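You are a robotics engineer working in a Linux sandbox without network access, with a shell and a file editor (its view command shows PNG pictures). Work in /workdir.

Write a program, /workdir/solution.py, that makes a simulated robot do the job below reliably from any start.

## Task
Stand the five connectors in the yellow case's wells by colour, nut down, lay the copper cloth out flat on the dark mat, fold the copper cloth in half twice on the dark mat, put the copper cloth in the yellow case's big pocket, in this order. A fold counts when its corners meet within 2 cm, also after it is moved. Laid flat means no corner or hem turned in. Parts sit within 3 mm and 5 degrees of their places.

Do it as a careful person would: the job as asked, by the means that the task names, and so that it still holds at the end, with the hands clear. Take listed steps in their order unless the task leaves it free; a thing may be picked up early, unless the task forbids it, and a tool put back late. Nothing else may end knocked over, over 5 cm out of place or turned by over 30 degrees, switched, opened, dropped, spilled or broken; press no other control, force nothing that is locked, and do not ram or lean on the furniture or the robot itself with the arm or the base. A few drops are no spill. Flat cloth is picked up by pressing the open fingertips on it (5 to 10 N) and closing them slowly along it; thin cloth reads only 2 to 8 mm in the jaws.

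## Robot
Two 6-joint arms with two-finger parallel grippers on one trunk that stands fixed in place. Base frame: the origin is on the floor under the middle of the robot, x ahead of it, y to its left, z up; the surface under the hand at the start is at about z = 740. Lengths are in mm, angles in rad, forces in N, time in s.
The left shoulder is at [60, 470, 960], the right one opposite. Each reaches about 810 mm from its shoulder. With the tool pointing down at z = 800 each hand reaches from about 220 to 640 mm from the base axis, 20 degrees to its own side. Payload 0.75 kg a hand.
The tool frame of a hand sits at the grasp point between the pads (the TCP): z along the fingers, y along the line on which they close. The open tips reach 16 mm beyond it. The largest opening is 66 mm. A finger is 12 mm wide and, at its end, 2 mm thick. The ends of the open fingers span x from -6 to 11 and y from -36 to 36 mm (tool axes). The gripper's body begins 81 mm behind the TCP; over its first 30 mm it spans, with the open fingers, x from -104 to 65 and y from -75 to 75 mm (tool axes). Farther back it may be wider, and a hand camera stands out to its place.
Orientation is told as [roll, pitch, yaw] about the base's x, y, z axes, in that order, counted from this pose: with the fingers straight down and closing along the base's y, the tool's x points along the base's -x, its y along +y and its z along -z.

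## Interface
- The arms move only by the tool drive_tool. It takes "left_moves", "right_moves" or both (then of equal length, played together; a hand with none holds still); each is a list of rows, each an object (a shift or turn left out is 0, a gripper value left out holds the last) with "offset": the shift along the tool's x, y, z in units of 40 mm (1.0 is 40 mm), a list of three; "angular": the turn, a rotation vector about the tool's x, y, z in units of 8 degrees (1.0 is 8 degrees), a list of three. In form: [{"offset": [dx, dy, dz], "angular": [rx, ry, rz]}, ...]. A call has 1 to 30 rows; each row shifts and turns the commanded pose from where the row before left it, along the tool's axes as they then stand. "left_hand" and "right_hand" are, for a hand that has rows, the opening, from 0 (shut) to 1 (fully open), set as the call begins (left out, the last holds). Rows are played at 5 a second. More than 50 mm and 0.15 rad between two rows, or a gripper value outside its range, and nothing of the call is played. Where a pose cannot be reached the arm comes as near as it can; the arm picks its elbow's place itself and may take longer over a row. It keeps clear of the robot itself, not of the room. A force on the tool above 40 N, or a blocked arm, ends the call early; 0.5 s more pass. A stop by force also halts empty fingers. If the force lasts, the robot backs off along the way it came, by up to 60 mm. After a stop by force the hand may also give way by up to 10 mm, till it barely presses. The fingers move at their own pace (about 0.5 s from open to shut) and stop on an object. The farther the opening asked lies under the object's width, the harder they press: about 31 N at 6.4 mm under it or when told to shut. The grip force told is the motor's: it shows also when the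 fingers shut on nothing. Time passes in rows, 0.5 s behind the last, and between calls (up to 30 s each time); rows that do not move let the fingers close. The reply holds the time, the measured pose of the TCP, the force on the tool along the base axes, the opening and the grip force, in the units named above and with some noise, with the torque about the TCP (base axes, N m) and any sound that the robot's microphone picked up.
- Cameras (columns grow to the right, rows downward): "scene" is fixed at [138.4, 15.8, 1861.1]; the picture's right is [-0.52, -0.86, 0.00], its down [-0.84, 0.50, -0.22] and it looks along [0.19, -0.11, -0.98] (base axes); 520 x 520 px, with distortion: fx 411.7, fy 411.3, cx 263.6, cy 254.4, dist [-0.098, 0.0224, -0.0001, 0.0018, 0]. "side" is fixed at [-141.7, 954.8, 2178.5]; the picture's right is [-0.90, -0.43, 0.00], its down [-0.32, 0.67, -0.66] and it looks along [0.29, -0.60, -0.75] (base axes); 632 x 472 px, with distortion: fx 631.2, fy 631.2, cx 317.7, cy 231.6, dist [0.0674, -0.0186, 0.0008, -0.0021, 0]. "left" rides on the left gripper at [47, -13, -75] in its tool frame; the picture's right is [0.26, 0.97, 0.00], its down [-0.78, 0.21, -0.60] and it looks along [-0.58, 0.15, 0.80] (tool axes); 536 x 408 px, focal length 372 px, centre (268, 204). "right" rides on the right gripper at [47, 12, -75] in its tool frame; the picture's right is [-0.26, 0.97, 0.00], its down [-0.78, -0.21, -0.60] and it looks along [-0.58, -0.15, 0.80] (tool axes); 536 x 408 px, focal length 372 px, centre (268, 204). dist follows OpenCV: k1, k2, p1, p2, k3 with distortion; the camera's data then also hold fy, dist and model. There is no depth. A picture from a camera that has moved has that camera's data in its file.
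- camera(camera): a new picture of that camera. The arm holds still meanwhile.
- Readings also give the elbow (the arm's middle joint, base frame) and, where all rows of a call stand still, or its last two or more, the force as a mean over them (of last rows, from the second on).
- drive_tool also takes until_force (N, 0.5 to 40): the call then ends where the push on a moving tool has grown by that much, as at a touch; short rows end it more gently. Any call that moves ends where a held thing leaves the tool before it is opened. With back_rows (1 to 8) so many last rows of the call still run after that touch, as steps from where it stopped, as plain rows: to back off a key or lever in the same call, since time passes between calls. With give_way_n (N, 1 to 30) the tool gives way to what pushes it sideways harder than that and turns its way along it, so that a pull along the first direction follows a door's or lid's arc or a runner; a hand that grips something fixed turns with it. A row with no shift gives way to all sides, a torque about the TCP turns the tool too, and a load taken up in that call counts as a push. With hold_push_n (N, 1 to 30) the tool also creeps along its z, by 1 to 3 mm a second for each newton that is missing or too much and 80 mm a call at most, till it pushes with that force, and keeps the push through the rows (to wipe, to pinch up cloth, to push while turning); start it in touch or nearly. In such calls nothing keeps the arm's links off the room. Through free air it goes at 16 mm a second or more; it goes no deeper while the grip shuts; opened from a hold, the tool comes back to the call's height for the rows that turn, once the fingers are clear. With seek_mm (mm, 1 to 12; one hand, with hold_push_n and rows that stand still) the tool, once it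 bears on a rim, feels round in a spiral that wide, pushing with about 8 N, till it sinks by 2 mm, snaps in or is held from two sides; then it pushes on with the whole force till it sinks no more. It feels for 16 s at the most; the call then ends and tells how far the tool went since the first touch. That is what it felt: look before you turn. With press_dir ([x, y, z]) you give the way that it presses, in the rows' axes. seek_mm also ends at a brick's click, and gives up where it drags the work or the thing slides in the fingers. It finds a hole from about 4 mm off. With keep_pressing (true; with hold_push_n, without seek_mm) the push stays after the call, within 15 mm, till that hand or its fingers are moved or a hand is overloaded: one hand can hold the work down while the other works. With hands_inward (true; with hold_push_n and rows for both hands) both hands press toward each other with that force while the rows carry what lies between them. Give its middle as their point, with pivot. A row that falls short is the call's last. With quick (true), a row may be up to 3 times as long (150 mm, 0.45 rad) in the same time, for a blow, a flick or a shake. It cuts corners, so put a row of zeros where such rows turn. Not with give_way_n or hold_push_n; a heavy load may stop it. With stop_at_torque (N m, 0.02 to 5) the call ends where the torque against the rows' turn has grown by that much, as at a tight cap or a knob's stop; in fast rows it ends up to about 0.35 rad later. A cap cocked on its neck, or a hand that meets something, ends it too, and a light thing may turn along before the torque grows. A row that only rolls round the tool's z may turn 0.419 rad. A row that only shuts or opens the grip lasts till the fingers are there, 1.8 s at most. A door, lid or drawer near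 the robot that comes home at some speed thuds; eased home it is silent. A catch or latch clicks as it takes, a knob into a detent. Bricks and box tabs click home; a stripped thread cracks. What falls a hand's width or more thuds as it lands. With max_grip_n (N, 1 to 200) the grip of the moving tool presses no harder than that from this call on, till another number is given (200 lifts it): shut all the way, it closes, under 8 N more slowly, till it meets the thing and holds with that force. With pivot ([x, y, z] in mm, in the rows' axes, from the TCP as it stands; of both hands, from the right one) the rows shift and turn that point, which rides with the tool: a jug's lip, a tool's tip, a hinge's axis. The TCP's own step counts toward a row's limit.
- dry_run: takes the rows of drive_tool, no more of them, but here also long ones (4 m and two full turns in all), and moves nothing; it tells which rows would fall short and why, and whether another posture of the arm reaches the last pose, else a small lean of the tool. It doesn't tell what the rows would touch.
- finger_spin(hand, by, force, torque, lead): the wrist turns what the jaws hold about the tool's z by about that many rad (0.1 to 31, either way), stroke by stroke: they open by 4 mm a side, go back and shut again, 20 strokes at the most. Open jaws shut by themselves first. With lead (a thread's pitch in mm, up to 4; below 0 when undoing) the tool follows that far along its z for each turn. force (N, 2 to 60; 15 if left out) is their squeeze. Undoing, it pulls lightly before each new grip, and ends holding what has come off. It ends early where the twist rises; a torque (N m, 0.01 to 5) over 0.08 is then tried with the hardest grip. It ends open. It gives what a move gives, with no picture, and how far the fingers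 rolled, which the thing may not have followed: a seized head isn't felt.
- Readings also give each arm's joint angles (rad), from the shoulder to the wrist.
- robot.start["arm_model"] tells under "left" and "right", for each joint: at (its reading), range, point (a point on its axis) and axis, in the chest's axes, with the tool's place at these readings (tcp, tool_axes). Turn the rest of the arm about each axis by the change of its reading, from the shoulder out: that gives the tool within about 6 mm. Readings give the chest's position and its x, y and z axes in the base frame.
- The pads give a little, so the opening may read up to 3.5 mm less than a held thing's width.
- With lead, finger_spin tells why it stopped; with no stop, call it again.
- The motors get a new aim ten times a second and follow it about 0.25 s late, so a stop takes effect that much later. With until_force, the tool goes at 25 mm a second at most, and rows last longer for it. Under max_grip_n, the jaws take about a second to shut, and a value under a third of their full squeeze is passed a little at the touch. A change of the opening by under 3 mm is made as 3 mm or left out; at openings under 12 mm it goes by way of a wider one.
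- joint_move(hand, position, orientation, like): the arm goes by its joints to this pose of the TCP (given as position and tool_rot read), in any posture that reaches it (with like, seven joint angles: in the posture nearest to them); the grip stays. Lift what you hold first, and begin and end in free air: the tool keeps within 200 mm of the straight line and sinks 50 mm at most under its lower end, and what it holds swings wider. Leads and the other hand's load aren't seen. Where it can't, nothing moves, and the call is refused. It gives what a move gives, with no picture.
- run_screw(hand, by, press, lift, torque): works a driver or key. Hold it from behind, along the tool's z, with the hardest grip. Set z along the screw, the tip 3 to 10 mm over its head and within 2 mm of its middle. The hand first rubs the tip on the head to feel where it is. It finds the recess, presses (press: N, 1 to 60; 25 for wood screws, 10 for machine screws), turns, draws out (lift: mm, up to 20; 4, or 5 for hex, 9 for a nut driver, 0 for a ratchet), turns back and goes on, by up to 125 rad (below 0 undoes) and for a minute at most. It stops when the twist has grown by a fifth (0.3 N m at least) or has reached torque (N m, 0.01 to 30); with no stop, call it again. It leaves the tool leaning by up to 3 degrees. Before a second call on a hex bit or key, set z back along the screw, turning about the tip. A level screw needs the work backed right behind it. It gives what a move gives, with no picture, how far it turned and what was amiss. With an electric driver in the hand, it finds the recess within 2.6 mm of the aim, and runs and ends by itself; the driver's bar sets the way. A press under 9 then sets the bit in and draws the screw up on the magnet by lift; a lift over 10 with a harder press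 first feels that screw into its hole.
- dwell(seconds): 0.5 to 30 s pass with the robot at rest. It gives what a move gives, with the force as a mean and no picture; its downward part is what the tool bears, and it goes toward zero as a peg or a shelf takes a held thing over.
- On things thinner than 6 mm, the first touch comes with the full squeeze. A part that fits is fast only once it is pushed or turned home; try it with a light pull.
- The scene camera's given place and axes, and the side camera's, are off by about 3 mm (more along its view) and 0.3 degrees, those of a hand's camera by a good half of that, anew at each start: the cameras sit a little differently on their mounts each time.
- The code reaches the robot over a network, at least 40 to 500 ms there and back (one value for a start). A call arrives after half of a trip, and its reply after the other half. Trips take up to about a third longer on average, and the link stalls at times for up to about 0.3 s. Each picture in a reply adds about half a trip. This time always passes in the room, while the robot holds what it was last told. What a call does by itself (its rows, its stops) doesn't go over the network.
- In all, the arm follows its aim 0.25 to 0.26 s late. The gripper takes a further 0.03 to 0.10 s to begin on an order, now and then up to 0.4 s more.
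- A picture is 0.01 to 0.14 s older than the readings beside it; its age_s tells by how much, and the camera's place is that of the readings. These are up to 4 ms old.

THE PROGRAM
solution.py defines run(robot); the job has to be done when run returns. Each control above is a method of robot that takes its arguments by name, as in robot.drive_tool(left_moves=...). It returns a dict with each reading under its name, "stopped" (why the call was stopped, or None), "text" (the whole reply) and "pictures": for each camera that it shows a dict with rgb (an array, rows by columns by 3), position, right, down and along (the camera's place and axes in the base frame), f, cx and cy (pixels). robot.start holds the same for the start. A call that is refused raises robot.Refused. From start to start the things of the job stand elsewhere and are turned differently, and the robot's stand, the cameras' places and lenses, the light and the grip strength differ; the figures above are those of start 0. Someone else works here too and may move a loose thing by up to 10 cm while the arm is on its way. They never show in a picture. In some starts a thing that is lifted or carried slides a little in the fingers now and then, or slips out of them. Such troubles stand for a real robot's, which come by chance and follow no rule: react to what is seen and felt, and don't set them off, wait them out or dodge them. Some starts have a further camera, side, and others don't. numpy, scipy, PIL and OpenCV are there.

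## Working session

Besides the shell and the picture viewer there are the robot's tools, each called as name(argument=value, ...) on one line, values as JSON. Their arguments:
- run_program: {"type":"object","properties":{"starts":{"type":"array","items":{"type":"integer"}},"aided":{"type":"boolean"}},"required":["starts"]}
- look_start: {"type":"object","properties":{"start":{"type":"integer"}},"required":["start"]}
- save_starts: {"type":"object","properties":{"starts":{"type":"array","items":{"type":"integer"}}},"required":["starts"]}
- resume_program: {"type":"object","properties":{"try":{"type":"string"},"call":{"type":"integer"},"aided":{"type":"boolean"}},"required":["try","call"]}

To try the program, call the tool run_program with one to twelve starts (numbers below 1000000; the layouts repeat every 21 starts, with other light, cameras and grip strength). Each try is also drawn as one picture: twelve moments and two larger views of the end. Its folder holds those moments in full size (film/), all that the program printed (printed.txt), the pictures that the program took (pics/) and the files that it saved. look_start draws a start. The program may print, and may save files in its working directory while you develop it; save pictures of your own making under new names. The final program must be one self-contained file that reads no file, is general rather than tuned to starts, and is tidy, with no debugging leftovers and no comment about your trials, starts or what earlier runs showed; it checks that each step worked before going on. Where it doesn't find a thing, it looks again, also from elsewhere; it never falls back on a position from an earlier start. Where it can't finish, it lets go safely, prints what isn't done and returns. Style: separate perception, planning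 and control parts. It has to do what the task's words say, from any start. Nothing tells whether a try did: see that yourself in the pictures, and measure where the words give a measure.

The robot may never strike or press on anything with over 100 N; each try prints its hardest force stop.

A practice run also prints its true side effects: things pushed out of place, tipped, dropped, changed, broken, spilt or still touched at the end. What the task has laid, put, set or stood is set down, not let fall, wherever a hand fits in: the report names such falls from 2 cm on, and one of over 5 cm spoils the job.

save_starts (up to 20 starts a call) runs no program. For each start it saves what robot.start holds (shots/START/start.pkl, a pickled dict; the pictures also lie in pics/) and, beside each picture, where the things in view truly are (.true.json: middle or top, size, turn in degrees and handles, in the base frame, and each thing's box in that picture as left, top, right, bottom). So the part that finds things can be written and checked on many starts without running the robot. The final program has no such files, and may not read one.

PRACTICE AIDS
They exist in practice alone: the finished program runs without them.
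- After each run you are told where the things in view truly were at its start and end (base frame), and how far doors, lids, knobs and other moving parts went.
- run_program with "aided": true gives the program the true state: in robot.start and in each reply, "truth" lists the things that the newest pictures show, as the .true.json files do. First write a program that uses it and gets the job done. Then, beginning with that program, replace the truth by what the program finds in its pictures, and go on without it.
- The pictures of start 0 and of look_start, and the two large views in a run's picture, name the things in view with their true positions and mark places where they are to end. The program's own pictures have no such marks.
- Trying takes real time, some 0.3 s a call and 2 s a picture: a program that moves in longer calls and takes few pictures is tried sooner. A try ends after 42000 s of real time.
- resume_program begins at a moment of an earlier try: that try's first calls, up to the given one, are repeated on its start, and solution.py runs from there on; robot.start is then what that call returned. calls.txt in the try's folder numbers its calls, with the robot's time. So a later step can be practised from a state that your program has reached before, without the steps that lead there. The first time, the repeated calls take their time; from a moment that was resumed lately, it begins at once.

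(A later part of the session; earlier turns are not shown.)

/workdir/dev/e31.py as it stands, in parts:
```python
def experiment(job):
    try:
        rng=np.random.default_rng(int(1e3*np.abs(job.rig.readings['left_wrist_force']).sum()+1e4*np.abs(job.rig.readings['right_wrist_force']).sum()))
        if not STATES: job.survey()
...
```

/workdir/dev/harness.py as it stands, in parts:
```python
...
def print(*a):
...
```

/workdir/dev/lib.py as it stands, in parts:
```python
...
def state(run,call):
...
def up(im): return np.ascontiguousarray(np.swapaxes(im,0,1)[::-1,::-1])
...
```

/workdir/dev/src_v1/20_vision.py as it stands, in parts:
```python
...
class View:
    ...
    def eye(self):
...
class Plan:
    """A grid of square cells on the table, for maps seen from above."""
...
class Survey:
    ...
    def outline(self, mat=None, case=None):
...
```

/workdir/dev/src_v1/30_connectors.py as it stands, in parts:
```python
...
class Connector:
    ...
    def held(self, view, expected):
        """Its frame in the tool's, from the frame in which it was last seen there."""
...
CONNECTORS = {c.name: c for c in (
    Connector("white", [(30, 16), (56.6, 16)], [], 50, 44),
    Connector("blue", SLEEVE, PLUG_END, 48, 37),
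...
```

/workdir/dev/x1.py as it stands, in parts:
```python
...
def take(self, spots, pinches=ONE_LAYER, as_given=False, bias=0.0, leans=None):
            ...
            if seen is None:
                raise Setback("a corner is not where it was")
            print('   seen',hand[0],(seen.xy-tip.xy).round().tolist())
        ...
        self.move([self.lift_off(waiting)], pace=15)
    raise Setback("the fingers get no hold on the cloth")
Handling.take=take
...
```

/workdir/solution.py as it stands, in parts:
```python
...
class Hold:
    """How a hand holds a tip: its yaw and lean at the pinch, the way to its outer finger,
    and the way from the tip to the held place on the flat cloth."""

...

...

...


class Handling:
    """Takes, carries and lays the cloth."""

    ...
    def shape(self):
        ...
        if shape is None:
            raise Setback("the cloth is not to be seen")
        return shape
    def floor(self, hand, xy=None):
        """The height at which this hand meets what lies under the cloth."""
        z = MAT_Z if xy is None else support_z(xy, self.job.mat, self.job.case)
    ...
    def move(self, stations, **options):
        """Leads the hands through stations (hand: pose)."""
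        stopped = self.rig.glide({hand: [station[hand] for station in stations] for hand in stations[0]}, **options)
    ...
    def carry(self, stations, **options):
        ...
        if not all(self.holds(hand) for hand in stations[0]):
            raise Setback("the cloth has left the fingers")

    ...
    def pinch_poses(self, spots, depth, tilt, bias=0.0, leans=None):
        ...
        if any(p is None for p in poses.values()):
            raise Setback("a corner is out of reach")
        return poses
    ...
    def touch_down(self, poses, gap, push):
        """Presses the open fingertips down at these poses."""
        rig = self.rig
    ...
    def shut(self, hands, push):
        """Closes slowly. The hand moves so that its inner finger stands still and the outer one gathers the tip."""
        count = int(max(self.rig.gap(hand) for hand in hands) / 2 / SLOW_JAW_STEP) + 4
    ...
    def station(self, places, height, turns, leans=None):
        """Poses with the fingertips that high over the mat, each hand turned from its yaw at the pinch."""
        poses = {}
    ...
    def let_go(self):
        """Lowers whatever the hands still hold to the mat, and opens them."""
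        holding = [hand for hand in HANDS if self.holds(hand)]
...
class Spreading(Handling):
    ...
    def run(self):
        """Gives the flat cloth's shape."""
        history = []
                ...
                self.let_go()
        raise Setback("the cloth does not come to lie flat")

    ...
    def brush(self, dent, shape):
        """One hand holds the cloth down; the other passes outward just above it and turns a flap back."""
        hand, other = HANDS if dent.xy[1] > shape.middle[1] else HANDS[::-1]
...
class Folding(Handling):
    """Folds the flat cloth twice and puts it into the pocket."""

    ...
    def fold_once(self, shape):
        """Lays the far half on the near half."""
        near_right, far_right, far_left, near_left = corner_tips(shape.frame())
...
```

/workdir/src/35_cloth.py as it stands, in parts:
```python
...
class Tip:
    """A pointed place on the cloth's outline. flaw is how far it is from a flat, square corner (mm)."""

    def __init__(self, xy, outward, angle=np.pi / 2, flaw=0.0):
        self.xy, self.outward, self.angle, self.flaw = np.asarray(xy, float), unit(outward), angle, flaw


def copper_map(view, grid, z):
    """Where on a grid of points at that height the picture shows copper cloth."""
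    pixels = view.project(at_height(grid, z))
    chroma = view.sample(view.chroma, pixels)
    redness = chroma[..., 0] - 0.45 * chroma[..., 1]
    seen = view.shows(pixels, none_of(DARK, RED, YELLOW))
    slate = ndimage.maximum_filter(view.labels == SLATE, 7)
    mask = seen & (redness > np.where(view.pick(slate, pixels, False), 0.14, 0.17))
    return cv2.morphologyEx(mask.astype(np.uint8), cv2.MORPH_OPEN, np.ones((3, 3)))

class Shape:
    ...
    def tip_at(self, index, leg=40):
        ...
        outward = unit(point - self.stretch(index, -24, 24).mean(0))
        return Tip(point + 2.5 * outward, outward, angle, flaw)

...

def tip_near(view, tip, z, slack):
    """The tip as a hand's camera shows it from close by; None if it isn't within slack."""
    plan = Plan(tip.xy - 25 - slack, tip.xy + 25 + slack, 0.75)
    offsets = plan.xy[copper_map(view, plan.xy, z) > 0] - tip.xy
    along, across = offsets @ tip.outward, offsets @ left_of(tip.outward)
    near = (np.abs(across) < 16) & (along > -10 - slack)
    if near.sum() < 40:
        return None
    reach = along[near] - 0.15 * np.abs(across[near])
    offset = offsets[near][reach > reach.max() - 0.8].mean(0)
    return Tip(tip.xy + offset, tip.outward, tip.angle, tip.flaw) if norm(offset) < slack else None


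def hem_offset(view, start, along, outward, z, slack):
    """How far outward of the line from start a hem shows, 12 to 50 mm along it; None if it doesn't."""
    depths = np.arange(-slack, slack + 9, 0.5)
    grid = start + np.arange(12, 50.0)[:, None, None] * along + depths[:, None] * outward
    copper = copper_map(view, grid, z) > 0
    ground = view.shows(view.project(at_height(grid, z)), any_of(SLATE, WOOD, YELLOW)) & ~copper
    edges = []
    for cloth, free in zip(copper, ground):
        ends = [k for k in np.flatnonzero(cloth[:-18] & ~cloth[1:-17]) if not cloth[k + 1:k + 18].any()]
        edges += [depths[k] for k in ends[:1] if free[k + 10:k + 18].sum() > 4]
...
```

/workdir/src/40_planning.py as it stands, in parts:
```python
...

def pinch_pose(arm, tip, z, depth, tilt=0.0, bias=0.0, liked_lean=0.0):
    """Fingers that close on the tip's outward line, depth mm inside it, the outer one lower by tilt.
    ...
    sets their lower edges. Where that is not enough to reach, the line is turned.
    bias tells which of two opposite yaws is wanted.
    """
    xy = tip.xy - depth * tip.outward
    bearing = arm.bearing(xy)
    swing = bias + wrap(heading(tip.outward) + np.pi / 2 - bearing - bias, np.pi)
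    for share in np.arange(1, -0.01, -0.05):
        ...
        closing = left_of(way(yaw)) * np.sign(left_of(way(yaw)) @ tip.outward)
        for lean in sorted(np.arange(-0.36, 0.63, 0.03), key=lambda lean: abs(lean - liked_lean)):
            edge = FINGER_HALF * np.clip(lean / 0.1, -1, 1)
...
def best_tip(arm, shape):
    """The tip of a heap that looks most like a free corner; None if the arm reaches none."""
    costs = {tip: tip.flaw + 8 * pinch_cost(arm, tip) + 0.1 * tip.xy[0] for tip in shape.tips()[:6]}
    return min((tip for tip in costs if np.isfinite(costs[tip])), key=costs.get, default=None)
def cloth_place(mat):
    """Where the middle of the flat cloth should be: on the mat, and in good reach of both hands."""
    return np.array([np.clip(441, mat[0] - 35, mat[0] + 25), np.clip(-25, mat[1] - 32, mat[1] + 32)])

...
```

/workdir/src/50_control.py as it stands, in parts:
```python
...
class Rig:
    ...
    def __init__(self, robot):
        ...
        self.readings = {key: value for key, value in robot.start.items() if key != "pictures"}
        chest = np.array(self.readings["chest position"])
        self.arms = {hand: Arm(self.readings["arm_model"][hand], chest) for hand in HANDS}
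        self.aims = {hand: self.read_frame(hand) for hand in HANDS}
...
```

View /workdir/pics/a.png

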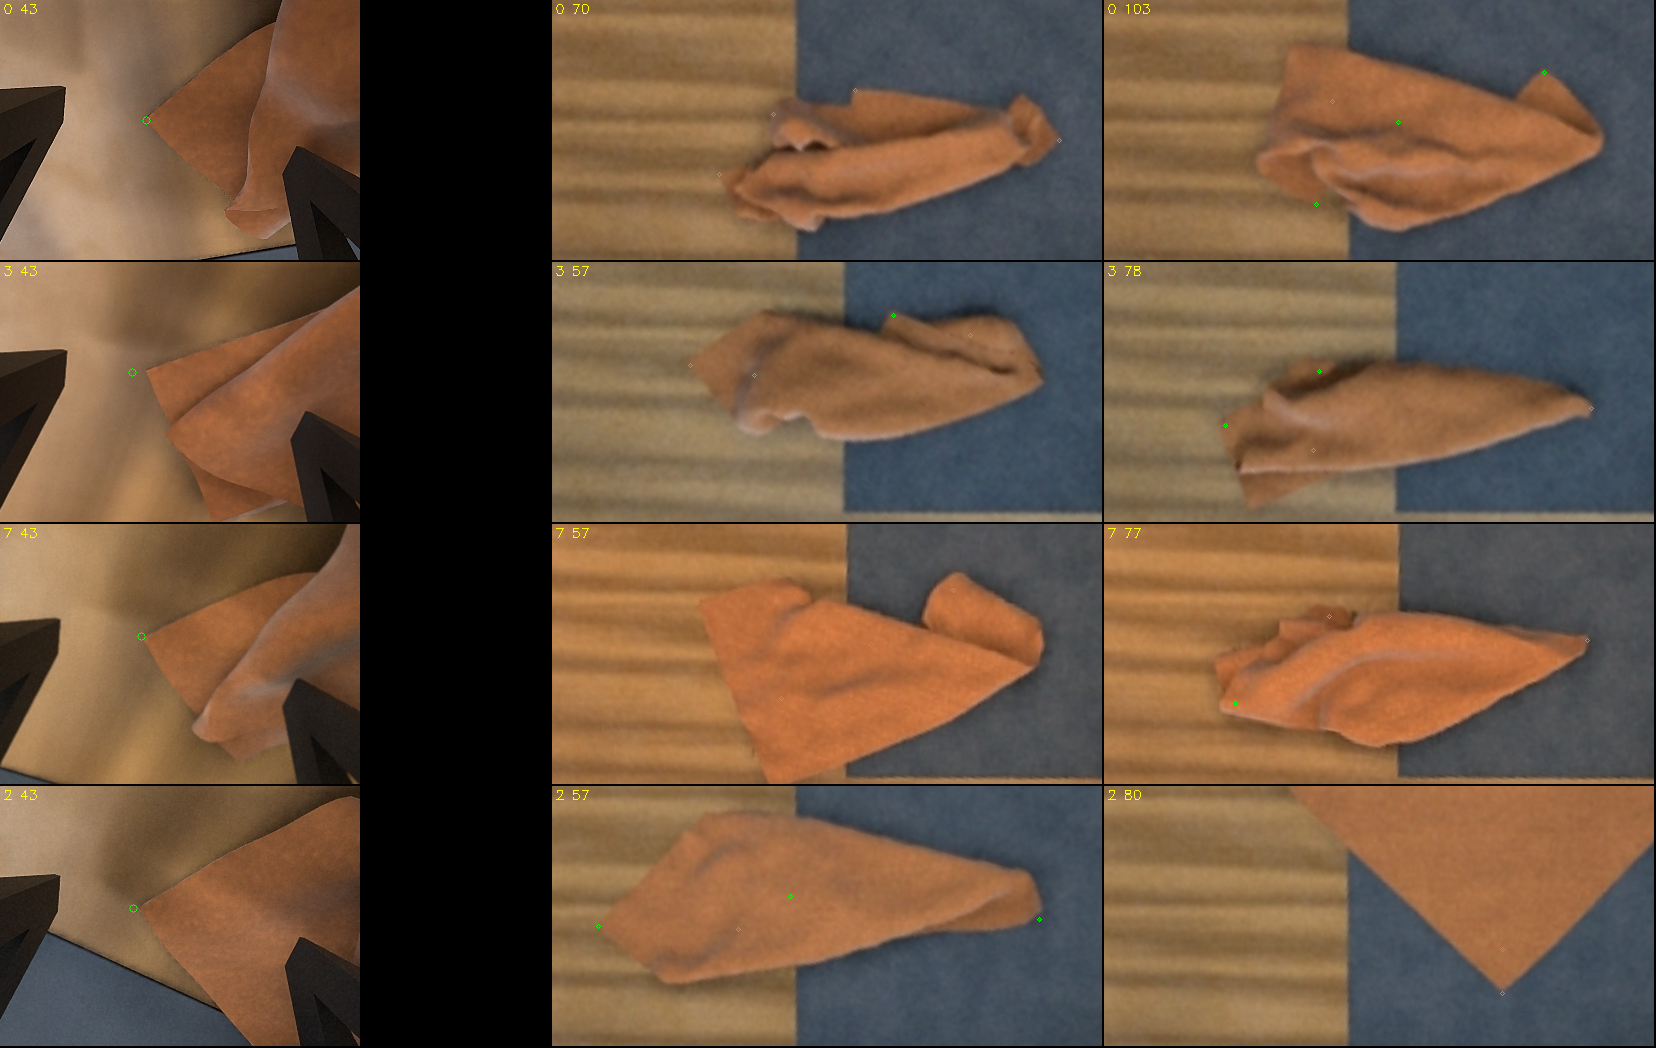

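```bash
cd /workdir; cp src/80_cloth.py dev/old2_80_cloth.py; cp src/35_cloth.py dev/old2_35_cloth.py; python3 - <<'E'
import re
p='/workdir/src/35_cloth.py'; s=open(p).read()
s=s.replace('''    """A pointed place on the cloth's outline. flaw is how far it is from a flat, square corner (mm)."""

    def __init__(self, xy, outward, angle=np.pi / 2, flaw=0.0):
        self.xy, self.outward, self.angle, self.flaw = np.asarray(xy, float), unit(outward), angle, flaw
''','''    """A pointed place on the cloth's outline.

    flaw is how far it is from a square corner, rise how high it stands over the table.
    """

    def __init__(self, xy, outward, flaw=0.0, rise=0.0):
        self.xy, self.outward, self.flaw, self.rise = np.asarray(xy, float), unit(outward), flaw, rise

    def shifted(self, by):
        return Tip(self.xy + by, self.outward, self.flaw, self.rise)

    def flat(self):
        """The tip as it would lie if it were not raised."""
        return Tip(self.xy + min(self.rise ** 2 / 40, self.rise) * self.outward, self.outward, self.flaw)
''')
s=s.replace("return Tip(point + 2.5 * outward, outward, angle, flaw)","return Tip(point + 2.5 * outward, outward, flaw)")
s=s[:s.index("def tip_near")]+'''def tip_near(view, tip, z, slack):
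    """The tip as a hand's camera shows it from close by; None if it isn't within slack."""
    plan = Plan(tip.xy - 25 - slack, tip.xy + 25 + slack, 0.75)
    offsets = plan.xy[copper_map(view, plan.xy, z + tip.rise) > 0] - tip.xy
    along, across = offsets @ tip.outward, offsets @ left_of(tip.outward)
    near = (np.abs(across) < max(16, 0.7 * slack)) & (along > -10 - slack)
    if near.sum() < 40:
        return None
    reach = along[near] - 0.15 * np.abs(across[near])
    offset = offsets[near][reach > reach.max() - 0.8].mean(0)
    return tip.shifted(offset) if norm(offset) < slack else None


def tip_in_space(inner, outer, tip, z, slack):
    """The tip with its rise, from a view from over the cloth and one from over the tip."""
    first, second = (tip_near(view, Tip(tip.xy, tip.outward, tip.flaw), z, slack) for view in (inner, outer))
    if first is None or second is None:
        return second
    slopes = [(seen.xy - view.eye[:2]) / (view.eye[2] - z) for seen, view in ((first, inner), (second, outer))]
    rise = np.clip((first.xy - second.xy) @ tip.outward / ((slopes[0] - slopes[1]) @ tip.outward), 0, 30)
    return Tip(second.xy - rise * slopes[1], tip.outward, tip.flaw, rise)
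'''
open(p,'w').write(s)
p='/workdir/src/40_planning.py'; s=open(p).read()
s=s.replace("np.arange(-0.36, 0.63, 0.03)","np.arange(-0.36, 0.76, 0.03)")
s=s.replace("+ 0.1 * tip.xy[0] for tip","+ 0.1 * tip.xy.sum() for tip")
s=s.replace("np.array([np.clip(441, mat[0] - 35, mat[0] + 25), np.clip(-25, mat[1] - 32, mat[1] + 32)])","np.array([np.clip(446, mat[0] - 32, mat[0] + 25), np.clip(40, mat[1] - 30, mat[1] + 30)])")
open(p,'w').write(s)
E
cat > src/80_cloth.py <<'E'


# Pinches, one after another till one holds: opening, depth inside the tip, push, tilt.
ONE_LAYER = [(38, 12, 5, 1.5 * DEG), (46, 16, 5, 1.5 * DEG), (56, 21, 6, 1 * DEG)]
TWO_LAYERS = [(48, 17, 5, 5 * DEG), (56, 21, 6, 5 * DEG)]
FOUR_LAYERS = [(48, 11, 5, 6 * DEG), (60, 18, 6, 6 * DEG)]
SIDE = {"left": 1, "right": -1}
SLOW_GRIP, FIRM_GRIP = 7.8, 25.0
SLOW_JAW_STEP = 1.65
SAME_FACE, OTHER_FACE = 1, -1


class Hold:
    """How a hand holds a tip: its yaw and lean at the pinch, the way to its outer finger,
    and where on the flat cloth the fingertips are, counted from the tip."""

    SLIP = 3.5

    def __init__(self, p, gap, tip):
        self.yaw, self.lean = p[3], p[4:]
        self.outer = left_of(way(p[3])) * np.sign(left_of(way(p[3])) @ tip.outward)
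        self.skew = wrap(heading(self.outer) - heading(tip.outward))
        offset = moved(frame_of(p), TIP * UP)[:2] - (gap / 2 - self.SLIP) * self.outer - tip.xy
        self.depth, self.aside = -offset @ tip.outward, offset @ left_of(tip.outward)

    def place(self, tip, face):
        """Where the fingertips are when the held tip lies there with that face up."""
        return tip.xy - self.depth * tip.outward + face * self.aside * left_of(tip.outward)

    def turn(self, outward, face):
        """The turn of the hand after which the held tip lies that way with that face up."""
        return wrap(heading(face * turned(outward, face * self.skew)) - heading(self.outer))


class Handling:
    """Takes, carries and lays the cloth."""

    # The fingers let go low and tilted outward: a tip that was bent upright would stay raised.
    LAY_TILT, LAY_HEIGHT = 0.65, 14.0

    def __init__(self, job):
        self.job, self.rig, self.arms = job, job.rig, job.rig.arms
        self.held = {}

    def shape(self):
        self.job.park(*(hand for hand in HANDS if hand not in self.held))
        shape = Shape.seen_in(self.rig.look("scene"))
        if shape is None:
            raise Setback("the cloth is not to be seen")
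        return shape

    def floor(self, hand, xy=None):
        """The height at which this hand meets what lies under the cloth."""
        z = MAT_Z if xy is None else support_z(xy, self.job.mat, self.job.case)
        return z + self.job.touch[HANDS.index(hand)]

    def holds(self, hand):
        return 0.9 < self.rig.gap(hand) < 20

    def tips(self, hand):
        return moved(self.rig.tool(hand), TIP * UP)

    def move(self, stations, **options):
        """Leads the hands through stations (hand: pose)."""
        stopped = self.rig.glide({hand: [station[hand] for station in stations] for hand in stations[0]}, **options)
        if stopped and stopped != OUT_OF_REACH:
            raise Setback(stopped)

    def carry(self, stations, **options):
        self.move(stations, **options)
        if not all(self.holds(hand) for hand in stations[0]):
            raise Setback("the cloth has left the fingers")

    def hover(self, poses):
        """Brings the open hands to these poses from above."""
        over = {hand: self.arms[hand].reaching(p[:2], 870, p[3], p[4:]) for hand, p in poses.items()}
        near = all(norm(self.rig.pose(hand)[:2] - p[:2]) < 75 for hand, p in poses.items())
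        self.move([over] * (not near) + [poses], pace=25 if near else 45, gaps=dict.fromkeys(poses, FULL_GAP), rest=1)

    def pinch_poses(self, spots, depth, tilt, leans):
        poses = {hand: pinch_pose(self.arms[hand], tip.flat(), self.floor(hand, tip.xy), depth, tilt, leans.get(hand, 0.0))
                 for hand, tip in spots.items()}
        if any(p is None for p in poses.values()):
            raise Setback("a corner is out of reach")
        return poses

    def locate(self, spots, poses):
        """Looks at each tip from two places over its pinch."""
        views = {hand: [] for hand in spots}
        for inward in (50, 0):
            self.hover({hand: backed(poses[hand], 50) - np.r_[inward * tip.outward + 14 * way(poses[hand][3]), 0, 0, 0, 0]
                        for hand, tip in spots.items()})
            for hand in spots:
                views[hand].append(self.rig.look(hand))
        found = {hand: tip_in_space(*views[hand], tip, self.floor(hand, tip.xy), 32) for hand, tip in spots.items()}
        if None in found.values():
            raise Setback("a corner is not where it was")
        return found

    def take(self, spots, pinches=ONE_LAYER, blind=(), leans=None):
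        """Pinches a tip with each hand. All but the blind hands take aim by their cameras."""
        spots, waiting, leans = dict(spots), list(spots), leans or {}
        for gap, depth, push, tilt in pinches:
            seeing = {hand: spots[hand] for hand in waiting if hand not in blind}
            if seeing:
                spots.update(self.locate(seeing, self.pinch_poses(seeing, depth, tilt, leans)))
            poses = self.pinch_poses({hand: spots[hand] for hand in waiting}, depth, tilt, leans)
            self.hover({hand: backed(p, 42) for hand, p in poses.items()})
            self.rig.descend(poses, [30, 20], backed)
            for hand in seeing:
                seen = tip_near(self.rig.look(hand), spots[hand], self.floor(hand, spots[hand].xy), 10) or spots[hand]
                poses[hand][:2] += seen.xy - spots[hand].xy
                spots[hand] = seen
            self.touch_down(poses, gap, push)
            self.held.update({hand: Hold(self.rig.pose(hand), gap, spots[hand].flat()) for hand in waiting})
            self.shut(waiting, push)
            waiting = [hand for hand in waiting if not self.holds(hand)]
            if not waiting:
                return spots
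            self.rig.still(waiting, 1, gaps=dict.fromkeys(waiting, 20))
            self.move([self.lift_off(waiting)], pace=15)
            if len(waiting) < len(spots) and blind:
                blind = HANDS
        raise Setback("the fingers get no hold on the cloth")

    def touch_down(self, poses, gap, push):
        """Presses the open fingertips down at these poses."""
        rig = self.rig
        for height in (12, 10, 9):
            rig.descend(poses, [height], gaps=dict.fromkeys(poses, gap))
            if all(norm(rig.pose(hand)[:2] - p[:2]) < 2.5 for hand, p in poses.items()):
                break
        rig.descend(poses, [3, -2])
        for _ in range(3):
            rig.still(poses, 4, hold_push_n=push)
            heights = {hand: rig.pose(hand)[2] - p[2] for hand, p in poses.items()}
            if max(heights.values()) < 6:
                break
        for hand, height in heights.items():
            self.job.touch[HANDS.index(hand)] += 0.3 * np.clip(height, -3, 3)

    def shut(self, hands, push):
        """Closes slowly. The hand moves so that its inner finger stands still and the outer one gathers the tip."""
        count = int(max(self.rig.gap(hand) for hand in hands) / 2 / SLOW_JAW_STEP) + 4
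        rows = {}
        for hand in hands:
            inward = -np.sign(self.rig.tool(hand)[:2, 1] @ self.held[hand].outer)
            runs = 3 + np.minimum(SLOW_JAW_STEP * np.arange(1, count + 1), self.rig.gap(hand) / 2)
            rows[hand] = [np.r_[0, 0, 0, 0, inward * step, 0] for step in np.diff(runs, prepend=0)]
        shut = dict.fromkeys(hands, 0)
        self.rig.drive(rows, gaps=shut, hold_push_n=push, max_grip_n=SLOW_GRIP)
        self.rig.still(hands, 2, gaps=shut, hold_push_n=push, max_grip_n=FIRM_GRIP)

    def station(self, places, height, turns, leans=None):
        """Poses with the fingertips that high over the mat, each hand turned from its yaw at the pinch."""
        poses = {}
        for hand, xy in places.items():
            arm = self.arms[hand]
            yaw = np.clip(self.held[hand].yaw + turns[hand], arm.bearing(xy) - 2.3, arm.bearing(xy) + 2.3)
            poses[hand] = arm.reaching(xy, self.floor(hand) + height, yaw, leans[hand] if leans else (0.0, 0.0))
        return poses

    def over(self, targets, face, height, tilt=0.0, shift=(0.0, 0.0)):
        """Poses that have the held tips over their targets, with that face up."""
        return self.station({hand: self.held[hand].place(tip, face) + shift for hand, tip in targets.items()}, height,
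                            {hand: self.held[hand].turn(tip.outward, face) for hand, tip in targets.items()},
                            {hand: -tilt * tip.outward for hand, tip in targets.items()})

    def lift_off(self, hands, height=30):
        return {hand: raised(self.rig.pose(hand), height) for hand in hands}

    def release(self, poses, gap=22):
        """Comes down to the poses, opens and draws the fingers back, so that nothing is taken along."""
        self.rig.descend(poses, [12, 5, 0])
        self.rig.still(poses, 1, gaps=dict.fromkeys(poses, gap))
        away = {hand: backed(p, 40) for hand, p in poses.items()}
        self.move([away, {hand: raised(p, 30) for hand, p in away.items()}], pace=12)
        for hand in poses:
            del self.held[hand]

    def lay_down(self, targets, face):
        self.release(self.over(targets, face, self.LAY_HEIGHT, self.LAY_TILT))

    def let_go(self):
        """Lowers whatever the hands still hold to the mat, and opens them."""
        holding = [hand for hand in self.held if self.holds(hand)]
        places = {hand: self.tips(hand)[:2] for hand in holding}
        if any(self.tips(hand)[2] > MAT_Z + 40 for hand in holding):
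            middle = np.mean(list(places.values()), 0)
            shift = np.clip((420, self.job.mat[1] / 2) - middle, -400, 400)
            turns = dict.fromkeys(holding, 0.0)
            places = {hand: xy + shift for hand, xy in places.items()}
            height = max(self.tips(hand)[2] for hand in holding) - MAT_Z
            self.rig.glide({hand: [self.station({hand: xy}, z, turns)[hand] for z in (max(height, 130), 30)]
                            for hand, xy in places.items()}, pace=20)
        self.rig.still(HANDS, 2, gaps=dict.fromkeys(HANDS, 40))
        self.held = {}


class Spreading(Handling):
    """Lays the cloth out flat."""

    MOST_STEPS = 8
    MOST_DENT = 10.0
    WIPE = True

    def run(self):
        """Gives the flat cloth's shape."""
        history = []
        for _ in range(self.MOST_STEPS):
            shape = self.shape()
            if is_square(shape) and lies_ready(shape, self.job.mat) and not shape.dents(self.MOST_DENT):
                return shape
            step = self.next_step(shape, history)
            history.append(step)
            try:
                step(shape)
            except Setback:
                self.let_go()
        raise Setback("the cloth does not come to lie flat")

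    def next_step(self, shape, history):
        if is_square(shape) and lies_ready(shape, self.job.mat) and history[-2:] != [self.brush] * 2:
            return self.brush
        return self.lay_again if shape.share > 0.68 else self.open_out

    def open_out(self, shape):
        """From a heap by way of a roll and a triangle, which show the corners one after the other."""
        self.take({"left": best_tip(self.arms["left"], shape)})
        self.draw_out(shape.middle)
        tail = self.shape().farthest((0.0, -1.0))
        self.take({"right": tail})
        corner = self.lay_triangle()
        shape = self.shape()
        neighbours = [tip for tip in shape.tips() if abs(norm(tip.xy - corner.xy) - CLOTH_SIDE) < 35
                      and tip.xy[0] < corner.xy[0] - 120]
        if not neighbours:
            raise Setback("no second corner shows")
        self.lay_by_edge({**self.take({"left": neighbours[0]}), "right": corner}, SAME_FACE)

    def draw_out(self, start):
        """Hangs the cloth from the left hand and draws it out to the left: a corner ends up as its tail."""
        x = max(340, self.job.mat[0] - 125)
        turn_by = self.held["left"].turn(way(np.pi / 2), SAME_FACE)

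        def station(xy, height, share=1.0):
            return self.station({"left": xy}, height, {"left": share * turn_by})

        self.carry([self.lift_off(["left"]), station(start, 250, 0.4), station((x + 20, 180), 475, 0.8),
                    station((x, -75), 470)], pace=30, rest=4)
        self.carry([station((x, y), height) for y, height in ((-55, 390), (95, 250), (300, 60), (385, 30))], pace=24)

    def lay_triangle(self):
        """Lifts the roll by both ends and lays it so that its loose corners point to the robot.

        The right hand keeps its corner. Gives where that lies.
        """
        half = norm(self.tips("left") - self.tips("right")) / 2 - 2
        outwards = {hand: np.array([0.0, SIDE[hand]]) for hand in HANDS}
        ends = {hand: Tip((545, self.job.mat[1] / 2 + 50) + (half + self.held[hand].depth) * outwards[hand], outwards[hand])
                for hand in HANDS}
        self.carry([self.lift_off(HANDS)] + [self.over(ends, SAME_FACE, height, shift=shift) for shift, height in
                                             (((-205, 80), 170), ((-250, 0), 290))], pace=24, rest=4)
        self.carry([self.over(ends, SAME_FACE, height, tilt, (run, 0)) for run, height, tilt in
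                    ((-235, 215, 0.0), (-45, 50, 0.3), (0, 26, 0.5))], pace=20)
        self.lay_down({"left": ends["left"]}, SAME_FACE)
        return ends["right"]

    def lay_again(self, shape):
        corners = shape.corners()
        spots = self.take(best_edge(self.arms, zip(corners, corners[1:] + corners[:1]), shape))
        self.lay_by_edge(spots, OTHER_FACE if turns_over(spots, shape) else SAME_FACE)

    def lay_by_edge(self, spots, face):
        """Hangs the cloth from two neighbouring corners and lays it toward the robot, its far hem dragging."""
        middle = cloth_place(self.job.mat)
        targets = {hand: Tip(middle + (-CLOTH_SIDE / 2, SIDE[hand] * CLOTH_SIDE / 2), (-1, SIDE[hand])) for hand in HANDS}

        def over(run, height, tilt=0.0):
            return self.over(targets, face, height, tilt, (run, 0))

        start, first = self.lift_off(HANDS), over(200, 300)
        half_way = {hand: (start[hand] + first[hand]) / 2 for hand in HANDS}
        self.carry([start, half_way, first, over(300, 345)], pace=25, rest=2)
        if self.WIPE:
            self.carry([over(run, height) for run, height in ((240, 270), (150, 215), (40, 215), (10, 345))], pace=28)
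        self.carry([over(375, 340)], pace=25, rest=4)
        self.carry([over(*step) for step in ((290, 272), (235, 260), (130, 190), (32, 80, 0.3), (3, 30, 0.55))], pace=20)
        self.lay_down(targets, face)

    def brush(self, shape):
        """One hand holds the cloth down; the other passes outward just above it and turns a flap back."""
        dent = shape.dents(self.MOST_DENT)[0]
        hand, other = HANDS if dent.xy[1] > shape.middle[1] else HANDS[::-1]
        arm = self.arms[hand]
        yaw = arm.bearing(dent.xy) + wrap(heading(dent.outward) - arm.bearing(dent.xy), np.pi)

        def over(run):
            return arm.reaching(dent.xy + run * dent.outward, self.floor(hand) + 5, yaw)

        spot = shape.middle - 45 * unit(dent.xy - shape.middle) + (0, 40 * SIDE[other])
        pin = self.arms[other].reaching(spot, self.floor(other), self.arms[other].bearing(spot))
        runs = np.linspace(-dent.flaw - 25, dent.flaw + 8, 4)
        self.hover({hand: raised(over(runs[0] - 12), 55), other: raised(pin, 55)})
        self.rig.descend({hand: over(runs[0] - 12), other: pin}, [40, 25, 10], gaps=dict.fromkeys(HANDS, 0))
        self.rig.still([other], 4, hold_push_n=4, keep_pressing=True)
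        self.rig.descend({hand: over(runs[0] - 6)}, [3])
        for run in runs:
            self.rig.descend({hand: over(run)}, [0])
        self.move([{hand: raised(over(runs[-1]), 55), other: raised(pin, 55)}], pace=15)


class Folding(Handling):
    """Folds the flat cloth twice and puts it into the pocket."""

    # The way of a fold is a low roof, so that the half that lies still stays: share of the way, and of it as height.
    ROOF = [(0.03, 0.05), (0.25, 0.27), (0.5, 0.42), (0.72, 0.30), (0.88, 0.18)]
    SIGHT = 40.0

    def sight(self, hand, tip, slack):
        """The target as the hand over it sees it; None if it doesn't."""
        return tip_near(self.rig.look(hand), Tip(tip.xy, tip.outward, rise=3), self.floor(hand), slack)

    def fold_once(self, shape):
        """Lays the far half on the near half."""
        near_right, far_right, far_left, near_left = shape.corners()
        targets = dict(zip(HANDS, (Tip(tip.xy, square.outward) for tip, square in
                                   zip((near_left, near_right), corner_tips(shape.frame())[::-3]))))
        squares = corner_tips(shape.frame())
        self.take({"left": Tip(far_left.xy, squares[2].outward), "right": Tip(far_right.xy, squares[1].outward)})
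        starts = {hand: self.tips(hand)[:2] for hand in HANDS}
        ends = {hand: self.held[hand].place(tip, OTHER_FACE) for hand, tip in targets.items()}
        span = norm(sum(ends[hand] - starts[hand] for hand in HANDS)) / 2

        def station(share, rise):
            turns = {hand: min(1.0, 1.3 * share) * self.held[hand].turn(targets[hand].outward, OTHER_FACE) for hand in HANDS}
            leans = {hand: (1 - share) * turned(self.held[hand].lean, turns[hand])
                     - max(0.0, 2 * share - 1) * self.LAY_TILT * targets[hand].outward for hand in HANDS}
            return self.station({hand: starts[hand] + share * (ends[hand] - starts[hand]) for hand in HANDS},
                                rise * span + 4, turns, leans)

        self.carry([station(*step) for step in self.ROOF]
                   + [self.over(targets, OTHER_FACE, self.SIGHT, self.LAY_TILT, (8, 0))], pace=16, rest=1)
        self.targets = targets = {hand: self.sight(hand, tip, 20) or tip for hand, tip in targets.items()}
        self.lay_down(targets, OTHER_FACE)

    def fold_again(self, shape):
        """Lays the right half on the left half, after drawing the strip to where both hands reach its left end.

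        The left hand has the loose corners, the right hand the end of the crease. They lean apart to make room.
        """
        near_right, far_right, far_left, near_left = corner_tips(shape.frame())
        along = unit(far_left.xy - far_right.xy)
        far_left.outward, far_right.outward = (unit(side * along - 0.42 * left_of(along)) for side in (1, -1))
        near_right, near_left = (Tip(shape.farthest(tip.outward).xy, tip.outward) for tip in (near_right, near_left))
        self.take({"left": near_right, "right": far_right}, TWO_LAYERS, blind=["right"], leans={"left": 0.24, "right": -0.18})
        draw = max(0.0, near_left.xy[1] - max(35, self.job.mat[1] + 40))
        targets = {"left": near_left.shifted(-draw * along), "right": far_left.shifted(-draw * along)}
        starts = {hand: self.tips(hand)[:2] for hand in HANDS}

        def station(short, height, share, turned_share=None):
            """The hands that far short of their landing."""
            turns = {hand: share * self.held[hand].turn(targets[hand].outward, OTHER_FACE) for hand in HANDS}
            leans = {"left": (1 - share) * self.held["left"].lean - share * self.LAY_TILT * targets["left"].outward,
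                     "right": np.array([0.05, 0.45])}
            return self.station({hand: self.held[hand].place(targets[hand], OTHER_FACE) - short * along for hand in HANDS},
                                height, turns, leans)

        span = (self.held["left"].place(targets["left"], OTHER_FACE) - starts["left"]) @ along + draw
        self.carry([self.lift_off(HANDS, 20), station(0.88 * span - 0.85 * draw, 70, 0.1), station(0.75 * span, 140, 0.2),
                    station(0.5 * span, 0.44 * span, 0.6), station(0.3 * span, 0.31 * span, 0.9),
                    station(30, self.SIGHT + 8, 1.0)], pace=16, rest=1)
        for slack, short in ((45, 8), (14, None)):
            seen = self.sight("left", targets["left"], slack)
            if seen is None:
                raise Setback("the corner to fold onto does not show")
            targets = {hand: tip.shifted(seen.xy - targets["left"].xy) for hand, tip in targets.items()}
            if short:
                self.rig.settle(station(short, self.SIGHT - 5, 1.0))
        self.targets = targets
        self.rig.settle(station(0, self.LAY_HEIGHT + 16, 1.0))
        self.release({"left": station(0, self.LAY_HEIGHT + 4, 1.0)["left"]})
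        self.job.park("left")
        self.smooth_down("right", targets["right"])

    def smooth_down(self, hand, tip):
        """Lays a tip that the hand can't tilt for: it lets go upright and strokes the tip outward."""
        self.rig.descend(self.over({hand: tip}, OTHER_FACE, 22), [10, 0])
        self.rig.still([hand], 1, gaps={hand: 26})
        away = self.over({hand: tip}, OTHER_FACE, 28, shift=40 * tip.outward)
        self.move([away, {hand: raised(away[hand], 50)}], pace=12)
        del self.held[hand]

    def stow(self, shape):
        """Takes the packet by the middle of its last fold, where no layer can be missed, and tows it into the pocket."""
        near_right, far_right = shape.frame()[:2]
        spine = Tip((near_right + far_right) / 2, left_of(near_right - far_right))
        spine = self.take({"right": spine}, FOUR_LAYERS, blind=["right"])["right"]
        start = self.tips("right")[:2]
        middle, inward = placed(self.job.case, POCKET_MIDDLE), way(self.job.case[2] - np.pi / 2)
        wall = middle - CASE_HALF[1] * inward + 18 * left_of(inward)
        slant = wrap(heading(wall - start) - heading(inward))

        def station(xy, height, swing, tilt=0.0):
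            return self.station({"right": xy}, height, {"right": self.held["right"].turn(turned(inward, swing), SAME_FACE)},
                                {"right": -tilt * inward})

        bend = wall - 25 * inward
        self.carry([self.lift_off(["right"], 15), station(start + 0.4 * (bend - start), 30, 0.45 * slant),
                    station(bend, 65, 0.7 * slant), station(wall + 40 * inward, 65, 0.4 * slant),
                    station(wall + 90 * inward - 6 * left_of(inward), 50, 0.25 * slant),
                    station(wall + 165 * inward - 14 * left_of(inward), 28, 0.1 * slant)], pace=12)
        self.release(station(wall + 172 * inward - 14 * left_of(inward), 16, 0.1 * slant, 0.3), 30)
E
python3 - <<'E'
p='/workdir/src/40_planning.py'; s=open(p).read()
s=s.replace("def pinch_pose(arm, tip, z, depth, tilt=0.0, bias=0.0, liked_lean=0.0):","def pinch_pose(arm, tip, z, depth, tilt=0.0, liked_lean=0.0):")
s=s.replace("    bias tells which of two opposite yaws is wanted.\n","")
s=s.replace("swing = bias + wrap(heading(tip.outward) + np.pi / 2 - bearing - bias, np.pi)","swing = wrap(heading(tip.outward) + np.pi / 2 - bearing, np.pi)")
open(p,'w').write(s)
E
cat > dev/t22.py <<'E'
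from lib import *
# dry plan of the cloth steps with a fake rig; hand to hand room, room over the connectors
st=state('046_start5',60)
rd=st['rig']['readings']
SPH=np.array([(0,0,-5,10),(0,0,-50,26),(-3,55,-98,32),(-3,-55,-98,32),(-3,0,-98,36),(-92,0,-112,33),(-55,0,-135,18),(52,0,-85,20),(0,0,-150,35),(0,0,-200,38)],float)
def room(a,b):
    A,B=moved(frame_of(a),SPH[:,:3]),moved(frame_of(b),SPH[:,:3]); D=norm(A[:,None]-B[None])-SPH[:,3][:,None]-SPH[:,3][None]
    return D.min(),np.unravel_index(D.argmin(),D.shape)
def posts_room(p,case):
    A=moved(frame_of(p),SPH[:,:3]); best=999
    for n,c in CONNECTORS.items():
        w=placed(case,WELLS[n]); best=min(best,(np.hypot(np.maximum(norm(A[:,:2]-w)-c.radius,0),np.maximum(A[:,2]-750-c.length,0))-SPH[:,3]).min())
    return min(best,(A[2:,2]-SPH[2:,3]-742).min())
class FakeRig:
    def __init__(s):
        s.arms={h:Arm(rd['arm_model'][h],np.array(rd['chest position'])) for h in HANDS}; s.P=dict(PARK); s.log=[]; s.q={}
    def pose(s,h): return s.P[h]
    def tool(s,h): return frame_of(s.P[h])
    def gap(s,h): return 2.
    def look(s,c): return None
    def glide(s,paths,**k):
        n=len(next(iter(paths.values())))
        for i in range(n):
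            a=dict(s.P); worst=(999,); bad=0; jump=0; pr=999
            for t in np.linspace(0,1,9)[1:]:
                for h in paths:
                    s.P[h]=a[h]+t*(paths[h][i]-a[h]); q=s.arms[h].joints_for(s.P[h],0.0); bad+=q is None; pr=min(pr,posts_room(s.P[h],s.case))
                    if q is not None:
                        if h in s.q: jump=max(jump,np.abs(q-s.q[h]).max())
                        s.q[h]=q
                r=room(s.P['left'],s.P['right']); worst=min(worst,(round(r[0]),tuple(map(int,r[1]))))
            s.log.append((worst,bad,round(jump/DEG),round(pr),{h[0]:((moved(frame_of(s.P[h]),TIP*UP)-(0,0,744)).round().astype(int).tolist(),(s.P[h][3:]/DEG).round().astype(int).tolist()) for h in paths}))
    def descend(s,goals,heights,offset=raised,**k): s.glide({h:[offset(g,z) for z in heights] for h,g in goals.items()})
    def settle(s,goals,**k): s.glide({h:[g] for h,g in goals.items()})
    def still(s,*a,**k): pass
    def drive(s,rows,**k):
        for h in rows: s.P[h]=s.P[h]+np.r_[frame_of(s.P[h])[:3,1]*np.sign(rows[h][0][4])*17,0,0,0]
import lib; lib.tip_near=lambda v,tip,z,s:tip; lib.tip_in_space=lambda a,b,tip,z,s:tip
def poly(P): P=np.array(P,float); return Shape(np.vstack([np.linspace(a,b,200,endpoint=False) for a,b in zip(P,np.roll(P,-1,0))]))
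def rect(c,w,h,a): return poly(placed(np.r_[c,a*DEG],SQUARE*(w/2,h/2)))
for mat,a in (((430,-30),0),((480,-80),3),((480,20),-3)):
    j=Job.__new__(Job); j.rig=FakeRig(); j.mat=np.r_[mat,0.]; j.case=j.rig.case=j.mat+(5,-345,0); j.touch=np.array([2.,2.]); c=cloth_place(j.mat)
    F=Folding(j); S=Spreading(j); sq=rect(c,322,322,a); cs=sq.corners()
    def opening():
        y=mat[1]/2+50; sh=iter([poly([(345,-15),(420,80),(345,400),(270,80)]),poly([(545,y-228),(545,y+228),(319,y)])])
        def shape(): j.park(*(h for h in HANDS if h not in S.held)); return next(sh)
        S.shape=shape; S.open_out(rect((450,280),160,160,10))
    for name,f in (('F1',lambda:F.fold_once(sq)),('F2',lambda:F.fold_again(rect(c-(80,0),163,324,a))),('W',lambda:F.stow(rect((c[0]-80,max(35,mat[1]+40)-80),163,163,a))),
                   ('L',lambda:S.lay_again(sq)),('O',opening)):
        j.rig.P=dict(PARK); j.rig.log=[]; j.rig.q={}; F.held={}; S.held={}
        try: f()
        except Setback as e: print('SETBACK',e)
        L=j.rig.log
        if L: print(mat,a,name,'room',min(l[0] for l in L),'bad',sum(l[1] for l in L),'jump',max(l[2] for l in L),'posts',min(l[3] for l in L))
        if name+str(mat[1]) in sys.argv[1:]:
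            for l in L: print('    ',str(l).replace(' ',''))
E
cd dev; python3 t22.py F2-30 O-30
```

```text
(430, -30) 0 F1 room (57, (5, 5)) bad 0 jump 26 posts 66
(430, -30) 0 F2 room (22, (5, 2)) bad 0 jump 40 posts 45
     ((485,(5,2)),0,40,170,{'l':([298,-91,126],[-45,24,-17])})
     ((487,(5,2)),0,1,90,{'l':([305,-96,46],[-45,24,-17])})
     ((462,(5,2)),0,2,90,{'l':([269,-131,46],[-45,24,-17])})
     ((69,(5,2)),0,24,100,{'l':([276,-139,126],[-45,24,-17]),'r':([447,-149,126],[23,-11,1])})
     ((85,(5,7)),0,2,83,{'l':([282,-143,39],[-45,24,-17]),'r':([444,-149,42],[23,-11,1])})
     ((79,(5,7)),0,0,73,{'l':([287,-147,28],[-45,24,-17]),'r':([441,-149,30],[23,-11,1])})
     ((74,(5,7)),0,0,64,{'l':([291,-149,20],[-45,24,-17]),'r':([439,-149,20],[23,-11,1])})
     ((64,(5,7)),0,1,59,{'l':([299,-155,14],[-45,24,-17]),'r':([435,-149,12],[23,-11,1])})
     ((64,(5,7)),0,0,50,{'l':([299,-155,5],[-45,24,-17]),'r':([435,-149,3],[23,-11,1])})
     ((64,(5,7)),0,0,45,{'l':([299,-155,0],[-45,24,-17]),'r':([435,-149,-2],[23,-11,1])})
     ((48,(5,7)),0,6,49,{'l':([311,-143,22],[-45,24,-17]),'r':([429,-133,20],[23,-11,1])})
     ((22,(5,2)),0,5,72,{'l':([314,-128,69],[-36,24,-18]),'r':([427,-139,69],[18,3,26])})
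     ((24,(5,2)),0,3,111,{'l':([314,-200,139],[-27,29,-32]),'r':([427,-211,139],[14,3,26])})
     ((42,(5,2)),0,5,125,{'l':([314,-129,124],[9,25,-23]),'r':([427,-140,124],[-5,3,26])})
     ((48,(3,7)),0,5,117,{'l':([314,-72,87],[36,26,-25]),'r':([427,-83,87],[-18,3,26])})
     ((46,(3,7)),0,5,74,{'l':([314,-17,47],[45,26,-26]),'r':([427,-28,47],[-23,3,26])})
     ((39,(3,7)),0,6,75,{'l':([314,5,34],[24,21,-21]),'r':([427,-6,34],[-23,3,26])})
     ((39,(3,7)),0,0,73,{'l':([314,13,29],[24,21,-21]),'r':([427,2,29],[-23,3,26])})
     ((39,(3,7)),0,0,73,{'l':([314,13,29],[24,21,-21])})
     ((37,(3,7)),0,0,66,{'l':([314,13,22],[24,21,-21])})
     ((36,(3,7)),0,0,61,{'l':([314,13,17],[24,21,-21])})
     ((39,(3,7)),0,1,65,{'l':([300,27,52],[24,21,-21])})
     ((66,(3,7)),0,1,99,{'l':([300,27,82],[24,21,-21])})
     ((73,(0,7)),0,1,134,{'l':([294,32,146],[24,21,-21])})
     ((155,(0,7)),0,31,210,{'l':([170,690,260],[34,0,0])})
     ((622,(3,2)),0,6,83,{'r':([427,2,31],[-23,2,3])})
     ((623,(3,2)),0,0,101,{'r':([427,2,21],[-23,2,3])})
     ((606,(3,2)),0,1,95,{'r':([443,39,27],[-23,8,11])})
     ((591,(3,2)),0,1,101,{'r':([443,39,77],[-23,8,11])})
(430, -30) 0 W room (691, (3, 2)) bad 0 jump 23 posts 70
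(430, -30) 0 L room (62, (5, 5)) bad 3 jump 75 posts 66
(430, -30) 0 O room (129, (5, 2)) bad 0 jump 40 posts 50
     ((805,(3,2)),0,18,206,{'l':([408,243,126],[-36,1,1])})
     ((806,(3,2)),0,2,126,{'l':([408,243,46],[-36,1,1])})
     ((777,(3,2)),0,1,126,{'l':([379,203,46],[-36,1,1])})
     ((773,(3,2)),0,0,118,{'l':([390,195,38],[-36,1,1])})
     ((774,(3,2)),0,0,106,{'l':([390,195,26],[-36,1,1])})
     ((777,(3,2)),0,0,96,{'l':([391,195,16],[-36,1,1])})
     ((780,(3,2)),0,0,88,{'l':([391,195,8],[-36,1,1])})
     ((783,(3,2)),0,0,79,{'l':([391,195,-1],[-36,1,1])})
     ((786,(3,2)),0,0,74,{'l':([391,195,-6],[-36,1,1])})
     ((793,(3,2)),0,2,78,{'l':([401,209,25],[-36,1,1])})
     ((790,(5,2)),0,9,132,{'l':([450,280,248],[-93,0,0])})
     ((763,(5,2)),0,11,356,{'l':([360,180,473],[-151,11,-11])})
     ((567,(0,2)),0,6,462,{'l':([340,-75,468],[-180,24,-46])})
     ((559,(2,2)),0,2,406,{'l':([340,-55,388],[-180,16,-30])})
     ((567,(2,2)),0,5,328,{'l':([340,95,248],[-180,0,0])})
     ((662,(2,2)),0,10,138,{'l':([340,300,58],[-163,0,0])})
     ((875,(2,2)),0,2,108,{'l':([340,385,28],[-149,0,0])})
     ((199,(2,2)),0,40,141,{'r':([332,43,126],[-1,0,1])})
     ((180,(2,2)),0,2,128,{'r':([332,44,48],[-1,0,1])})
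     ((186,(2,2)),0,3,128,{'r':([331,-6,48],[-1,0,1])})
     ((227,(2,2)),0,0,120,{'r':([345,-6,40],[-1,0,1])})
     ((227,(2,2)),0,0,108,{'r':([345,-6,28],[-1,0,1])})
     ((227,(2,2)),0,0,98,{'r':([345,-6,18],[-1,0,1])})
     ((227,(2,2)),0,0,90,{'r':([345,-5,10],[-1,0,1])})
     ((227,(2,2)),0,0,81,{'r':([345,-5,1],[-1,0,1])})
     ((227,(2,2)),0,0,76,{'r':([345,-5,-4],[-1,0,1])})
     ((211,(2,2)),0,6,80,{'l':([340,385,58],[-149,0,0]),'r':([345,12,26],[-1,0,1])})
     ((198,(2,2)),0,4,124,{'l':([340,300,168],[-163,0,0]),'r':([340,-70,167],[0,0,0])})
     ((196,(2,2)),0,3,234,{'l':([295,220,288],[-179,0,0]),'r':([295,-150,287],[0,0,0])})
     ((196,(2,2)),0,2,204,{'l':([310,220,213],[-177,0,0]),'r':([310,-150,212],[0,0,0])})
     ((205,(2,2)),0,5,110,{'l':([500,220,48],[-161,0,-17]),'r':([500,-150,47],[0,0,17])})
     ((277,(2,2)),0,2,67,{'l':([545,220,24],[-159,0,-29]),'r':([545,-150,23],[0,0,29])})
     ((323,(2,2)),0,3,70,{'l':([545,220,24],[-133,0,-30])})
     ((322,(5,2)),0,0,67,{'l':([545,220,17],[-133,0,-30])})
     ((322,(5,2)),0,0,62,{'l':([545,220,12],[-133,0,-30])})
     ((325,(5,2)),0,1,67,{'l':([545,240,46],[-133,0,-30])})
     ((344,(5,2)),0,0,101,{'l':([545,240,76],[-133,0,-30])})
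     ((351,(5,2)),0,1,136,{'l':([545,248,146],[-133,0,-30])})
     ((411,(5,2)),0,17,212,{'l':([170,690,260],[34,0,0])})
     ((168,(5,2)),0,27,206,{'l':([378,49,126],[-90,1,0])})
     ((144,(5,2)),0,1,128,{'l':([378,49,48],[-90,1,0])})
     ((149,(5,2)),0,1,128,{'l':([328,49,48],[-90,1,0])})
     ((174,(5,7)),0,0,120,{'l':([329,35,40],[-90,1,0])})
     ((171,(5,7)),0,0,108,{'l':([329,35,28],[-90,1,0])})
     ((169,(5,7)),0,0,98,{'l':([329,35,18],[-90,1,0])})
     ((168,(5,7)),0,0,90,{'l':([330,35,10],[-90,1,0])})
     ((167,(5,7)),0,0,81,{'l':([330,35,1],[-90,1,0])})
     ((167,(5,7)),0,0,76,{'l':([330,35,-4],[-90,1,0])})
     ((154,(5,7)),0,3,70,{'l':([347,35,26],[-90,1,0]),'r':([545,-150,53],[0,0,29])})
     ((139,(5,7)),0,5,114,{'l':([426,88,161],[-113,6,-4]),'r':([525,-145,175],[-23,5,18])})
     ((139,(5,7)),0,6,247,{'l':([505,141,297],[-135,10,-7]),'r':([505,-141,297],[-45,10,7])})
     ((164,(5,7)),0,3,338,{'l':([605,141,342],[-135,32,-20]),'r':([605,-141,342],[-45,32,20])})
     ((164,(5,7)),0,2,317,{'l':([545,141,267],[-135,13,-9]),'r':([545,-141,267],[-45,13,9])})
     ((131,(5,7)),0,3,246,{'l':([455,141,212],[-135,0,0]),'r':([455,-141,212],[-45,0,0])})
     ((131,(5,7)),0,4,211,{'l':([345,141,212],[-135,0,0]),'r':([345,-141,212],[-45,0,0])})
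     ((131,(5,7)),0,3,224,{'l':([315,141,342],[-135,0,0]),'r':([315,-141,342],[-45,0,0])})
     ((142,(5,7)),0,9,321,{'l':([680,141,337],[-135,46,-24]),'r':([680,-141,337],[-45,46,24])})
     ((181,(5,7)),0,3,318,{'l':([595,141,269],[-135,22,-14]),'r':([595,-141,269],[-45,22,14])})
     ((161,(5,7)),0,2,309,{'l':([540,141,257],[-135,11,-8]),'r':([540,-141,257],[-45,11,8])})
     ((131,(5,7)),0,5,220,{'l':([435,141,187],[-135,0,0]),'r':([435,-141,187],[-45,0,0])})
     ((137,(5,7)),0,8,106,{'l':([337,141,77],[-135,12,-12]),'r':([337,-141,77],[-45,12,12])})
     ((176,(5,2)),0,12,64,{'l':([308,141,27],[-119,18,-18]),'r':([308,-141,27],[-25,18,18])})
     ((129,(5,2)),0,8,57,{'l':([305,141,23],[-94,13,-13]),'r':([305,-141,23],[4,13,13])})
     ((129,(5,2)),0,0,53,{'l':([305,141,16],[-94,13,-13]),'r':([305,-141,16],[4,13,13])})
     ((129,(5,2)),0,0,50,{'l':([305,141,11],[-94,13,-13]),'r':([305,-141,11],[4,13,13])})
     ((131,(5,2)),0,1,52,{'l':([296,150,49],[-94,13,-13]),'r':([296,-150,49],[4,13,13])})
     ((147,(5,2)),0,1,77,{'l':([296,150,79],[-94,13,-13]),'r':([296,-150,79],[4,13,13])})
(480, -80) 3 F1 room (59, (5, 5)) bad 0 jump 26 posts 48
SETBACK a corner is out of reach
(480, -80) 3 W room (691, (3, 2)) bad 0 jump 23 posts 71
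(480, -80) 3 L room (68, (5, 5)) bad 0 jump 26 posts 40
(480, -80) 3 O room (131, (5, 7)) bad 0 jump 40 posts 39
(480, 20) -3 F1 room (59, (5, 5)) bad 0 jump 26 posts 48
(480, 20) -3 F2 room (0, (5, 2)) bad 0 jump 36 posts 61
(480, 20) -3 W room (667, (3, 2)) bad 0 jump 24 posts 52
(480, 20) -3 L room (65, (5, 5)) bad 0 jump 27 posts 39
(480, 20) -3 O room (131, (5, 7)) bad 0 jump 40 posts 55
```

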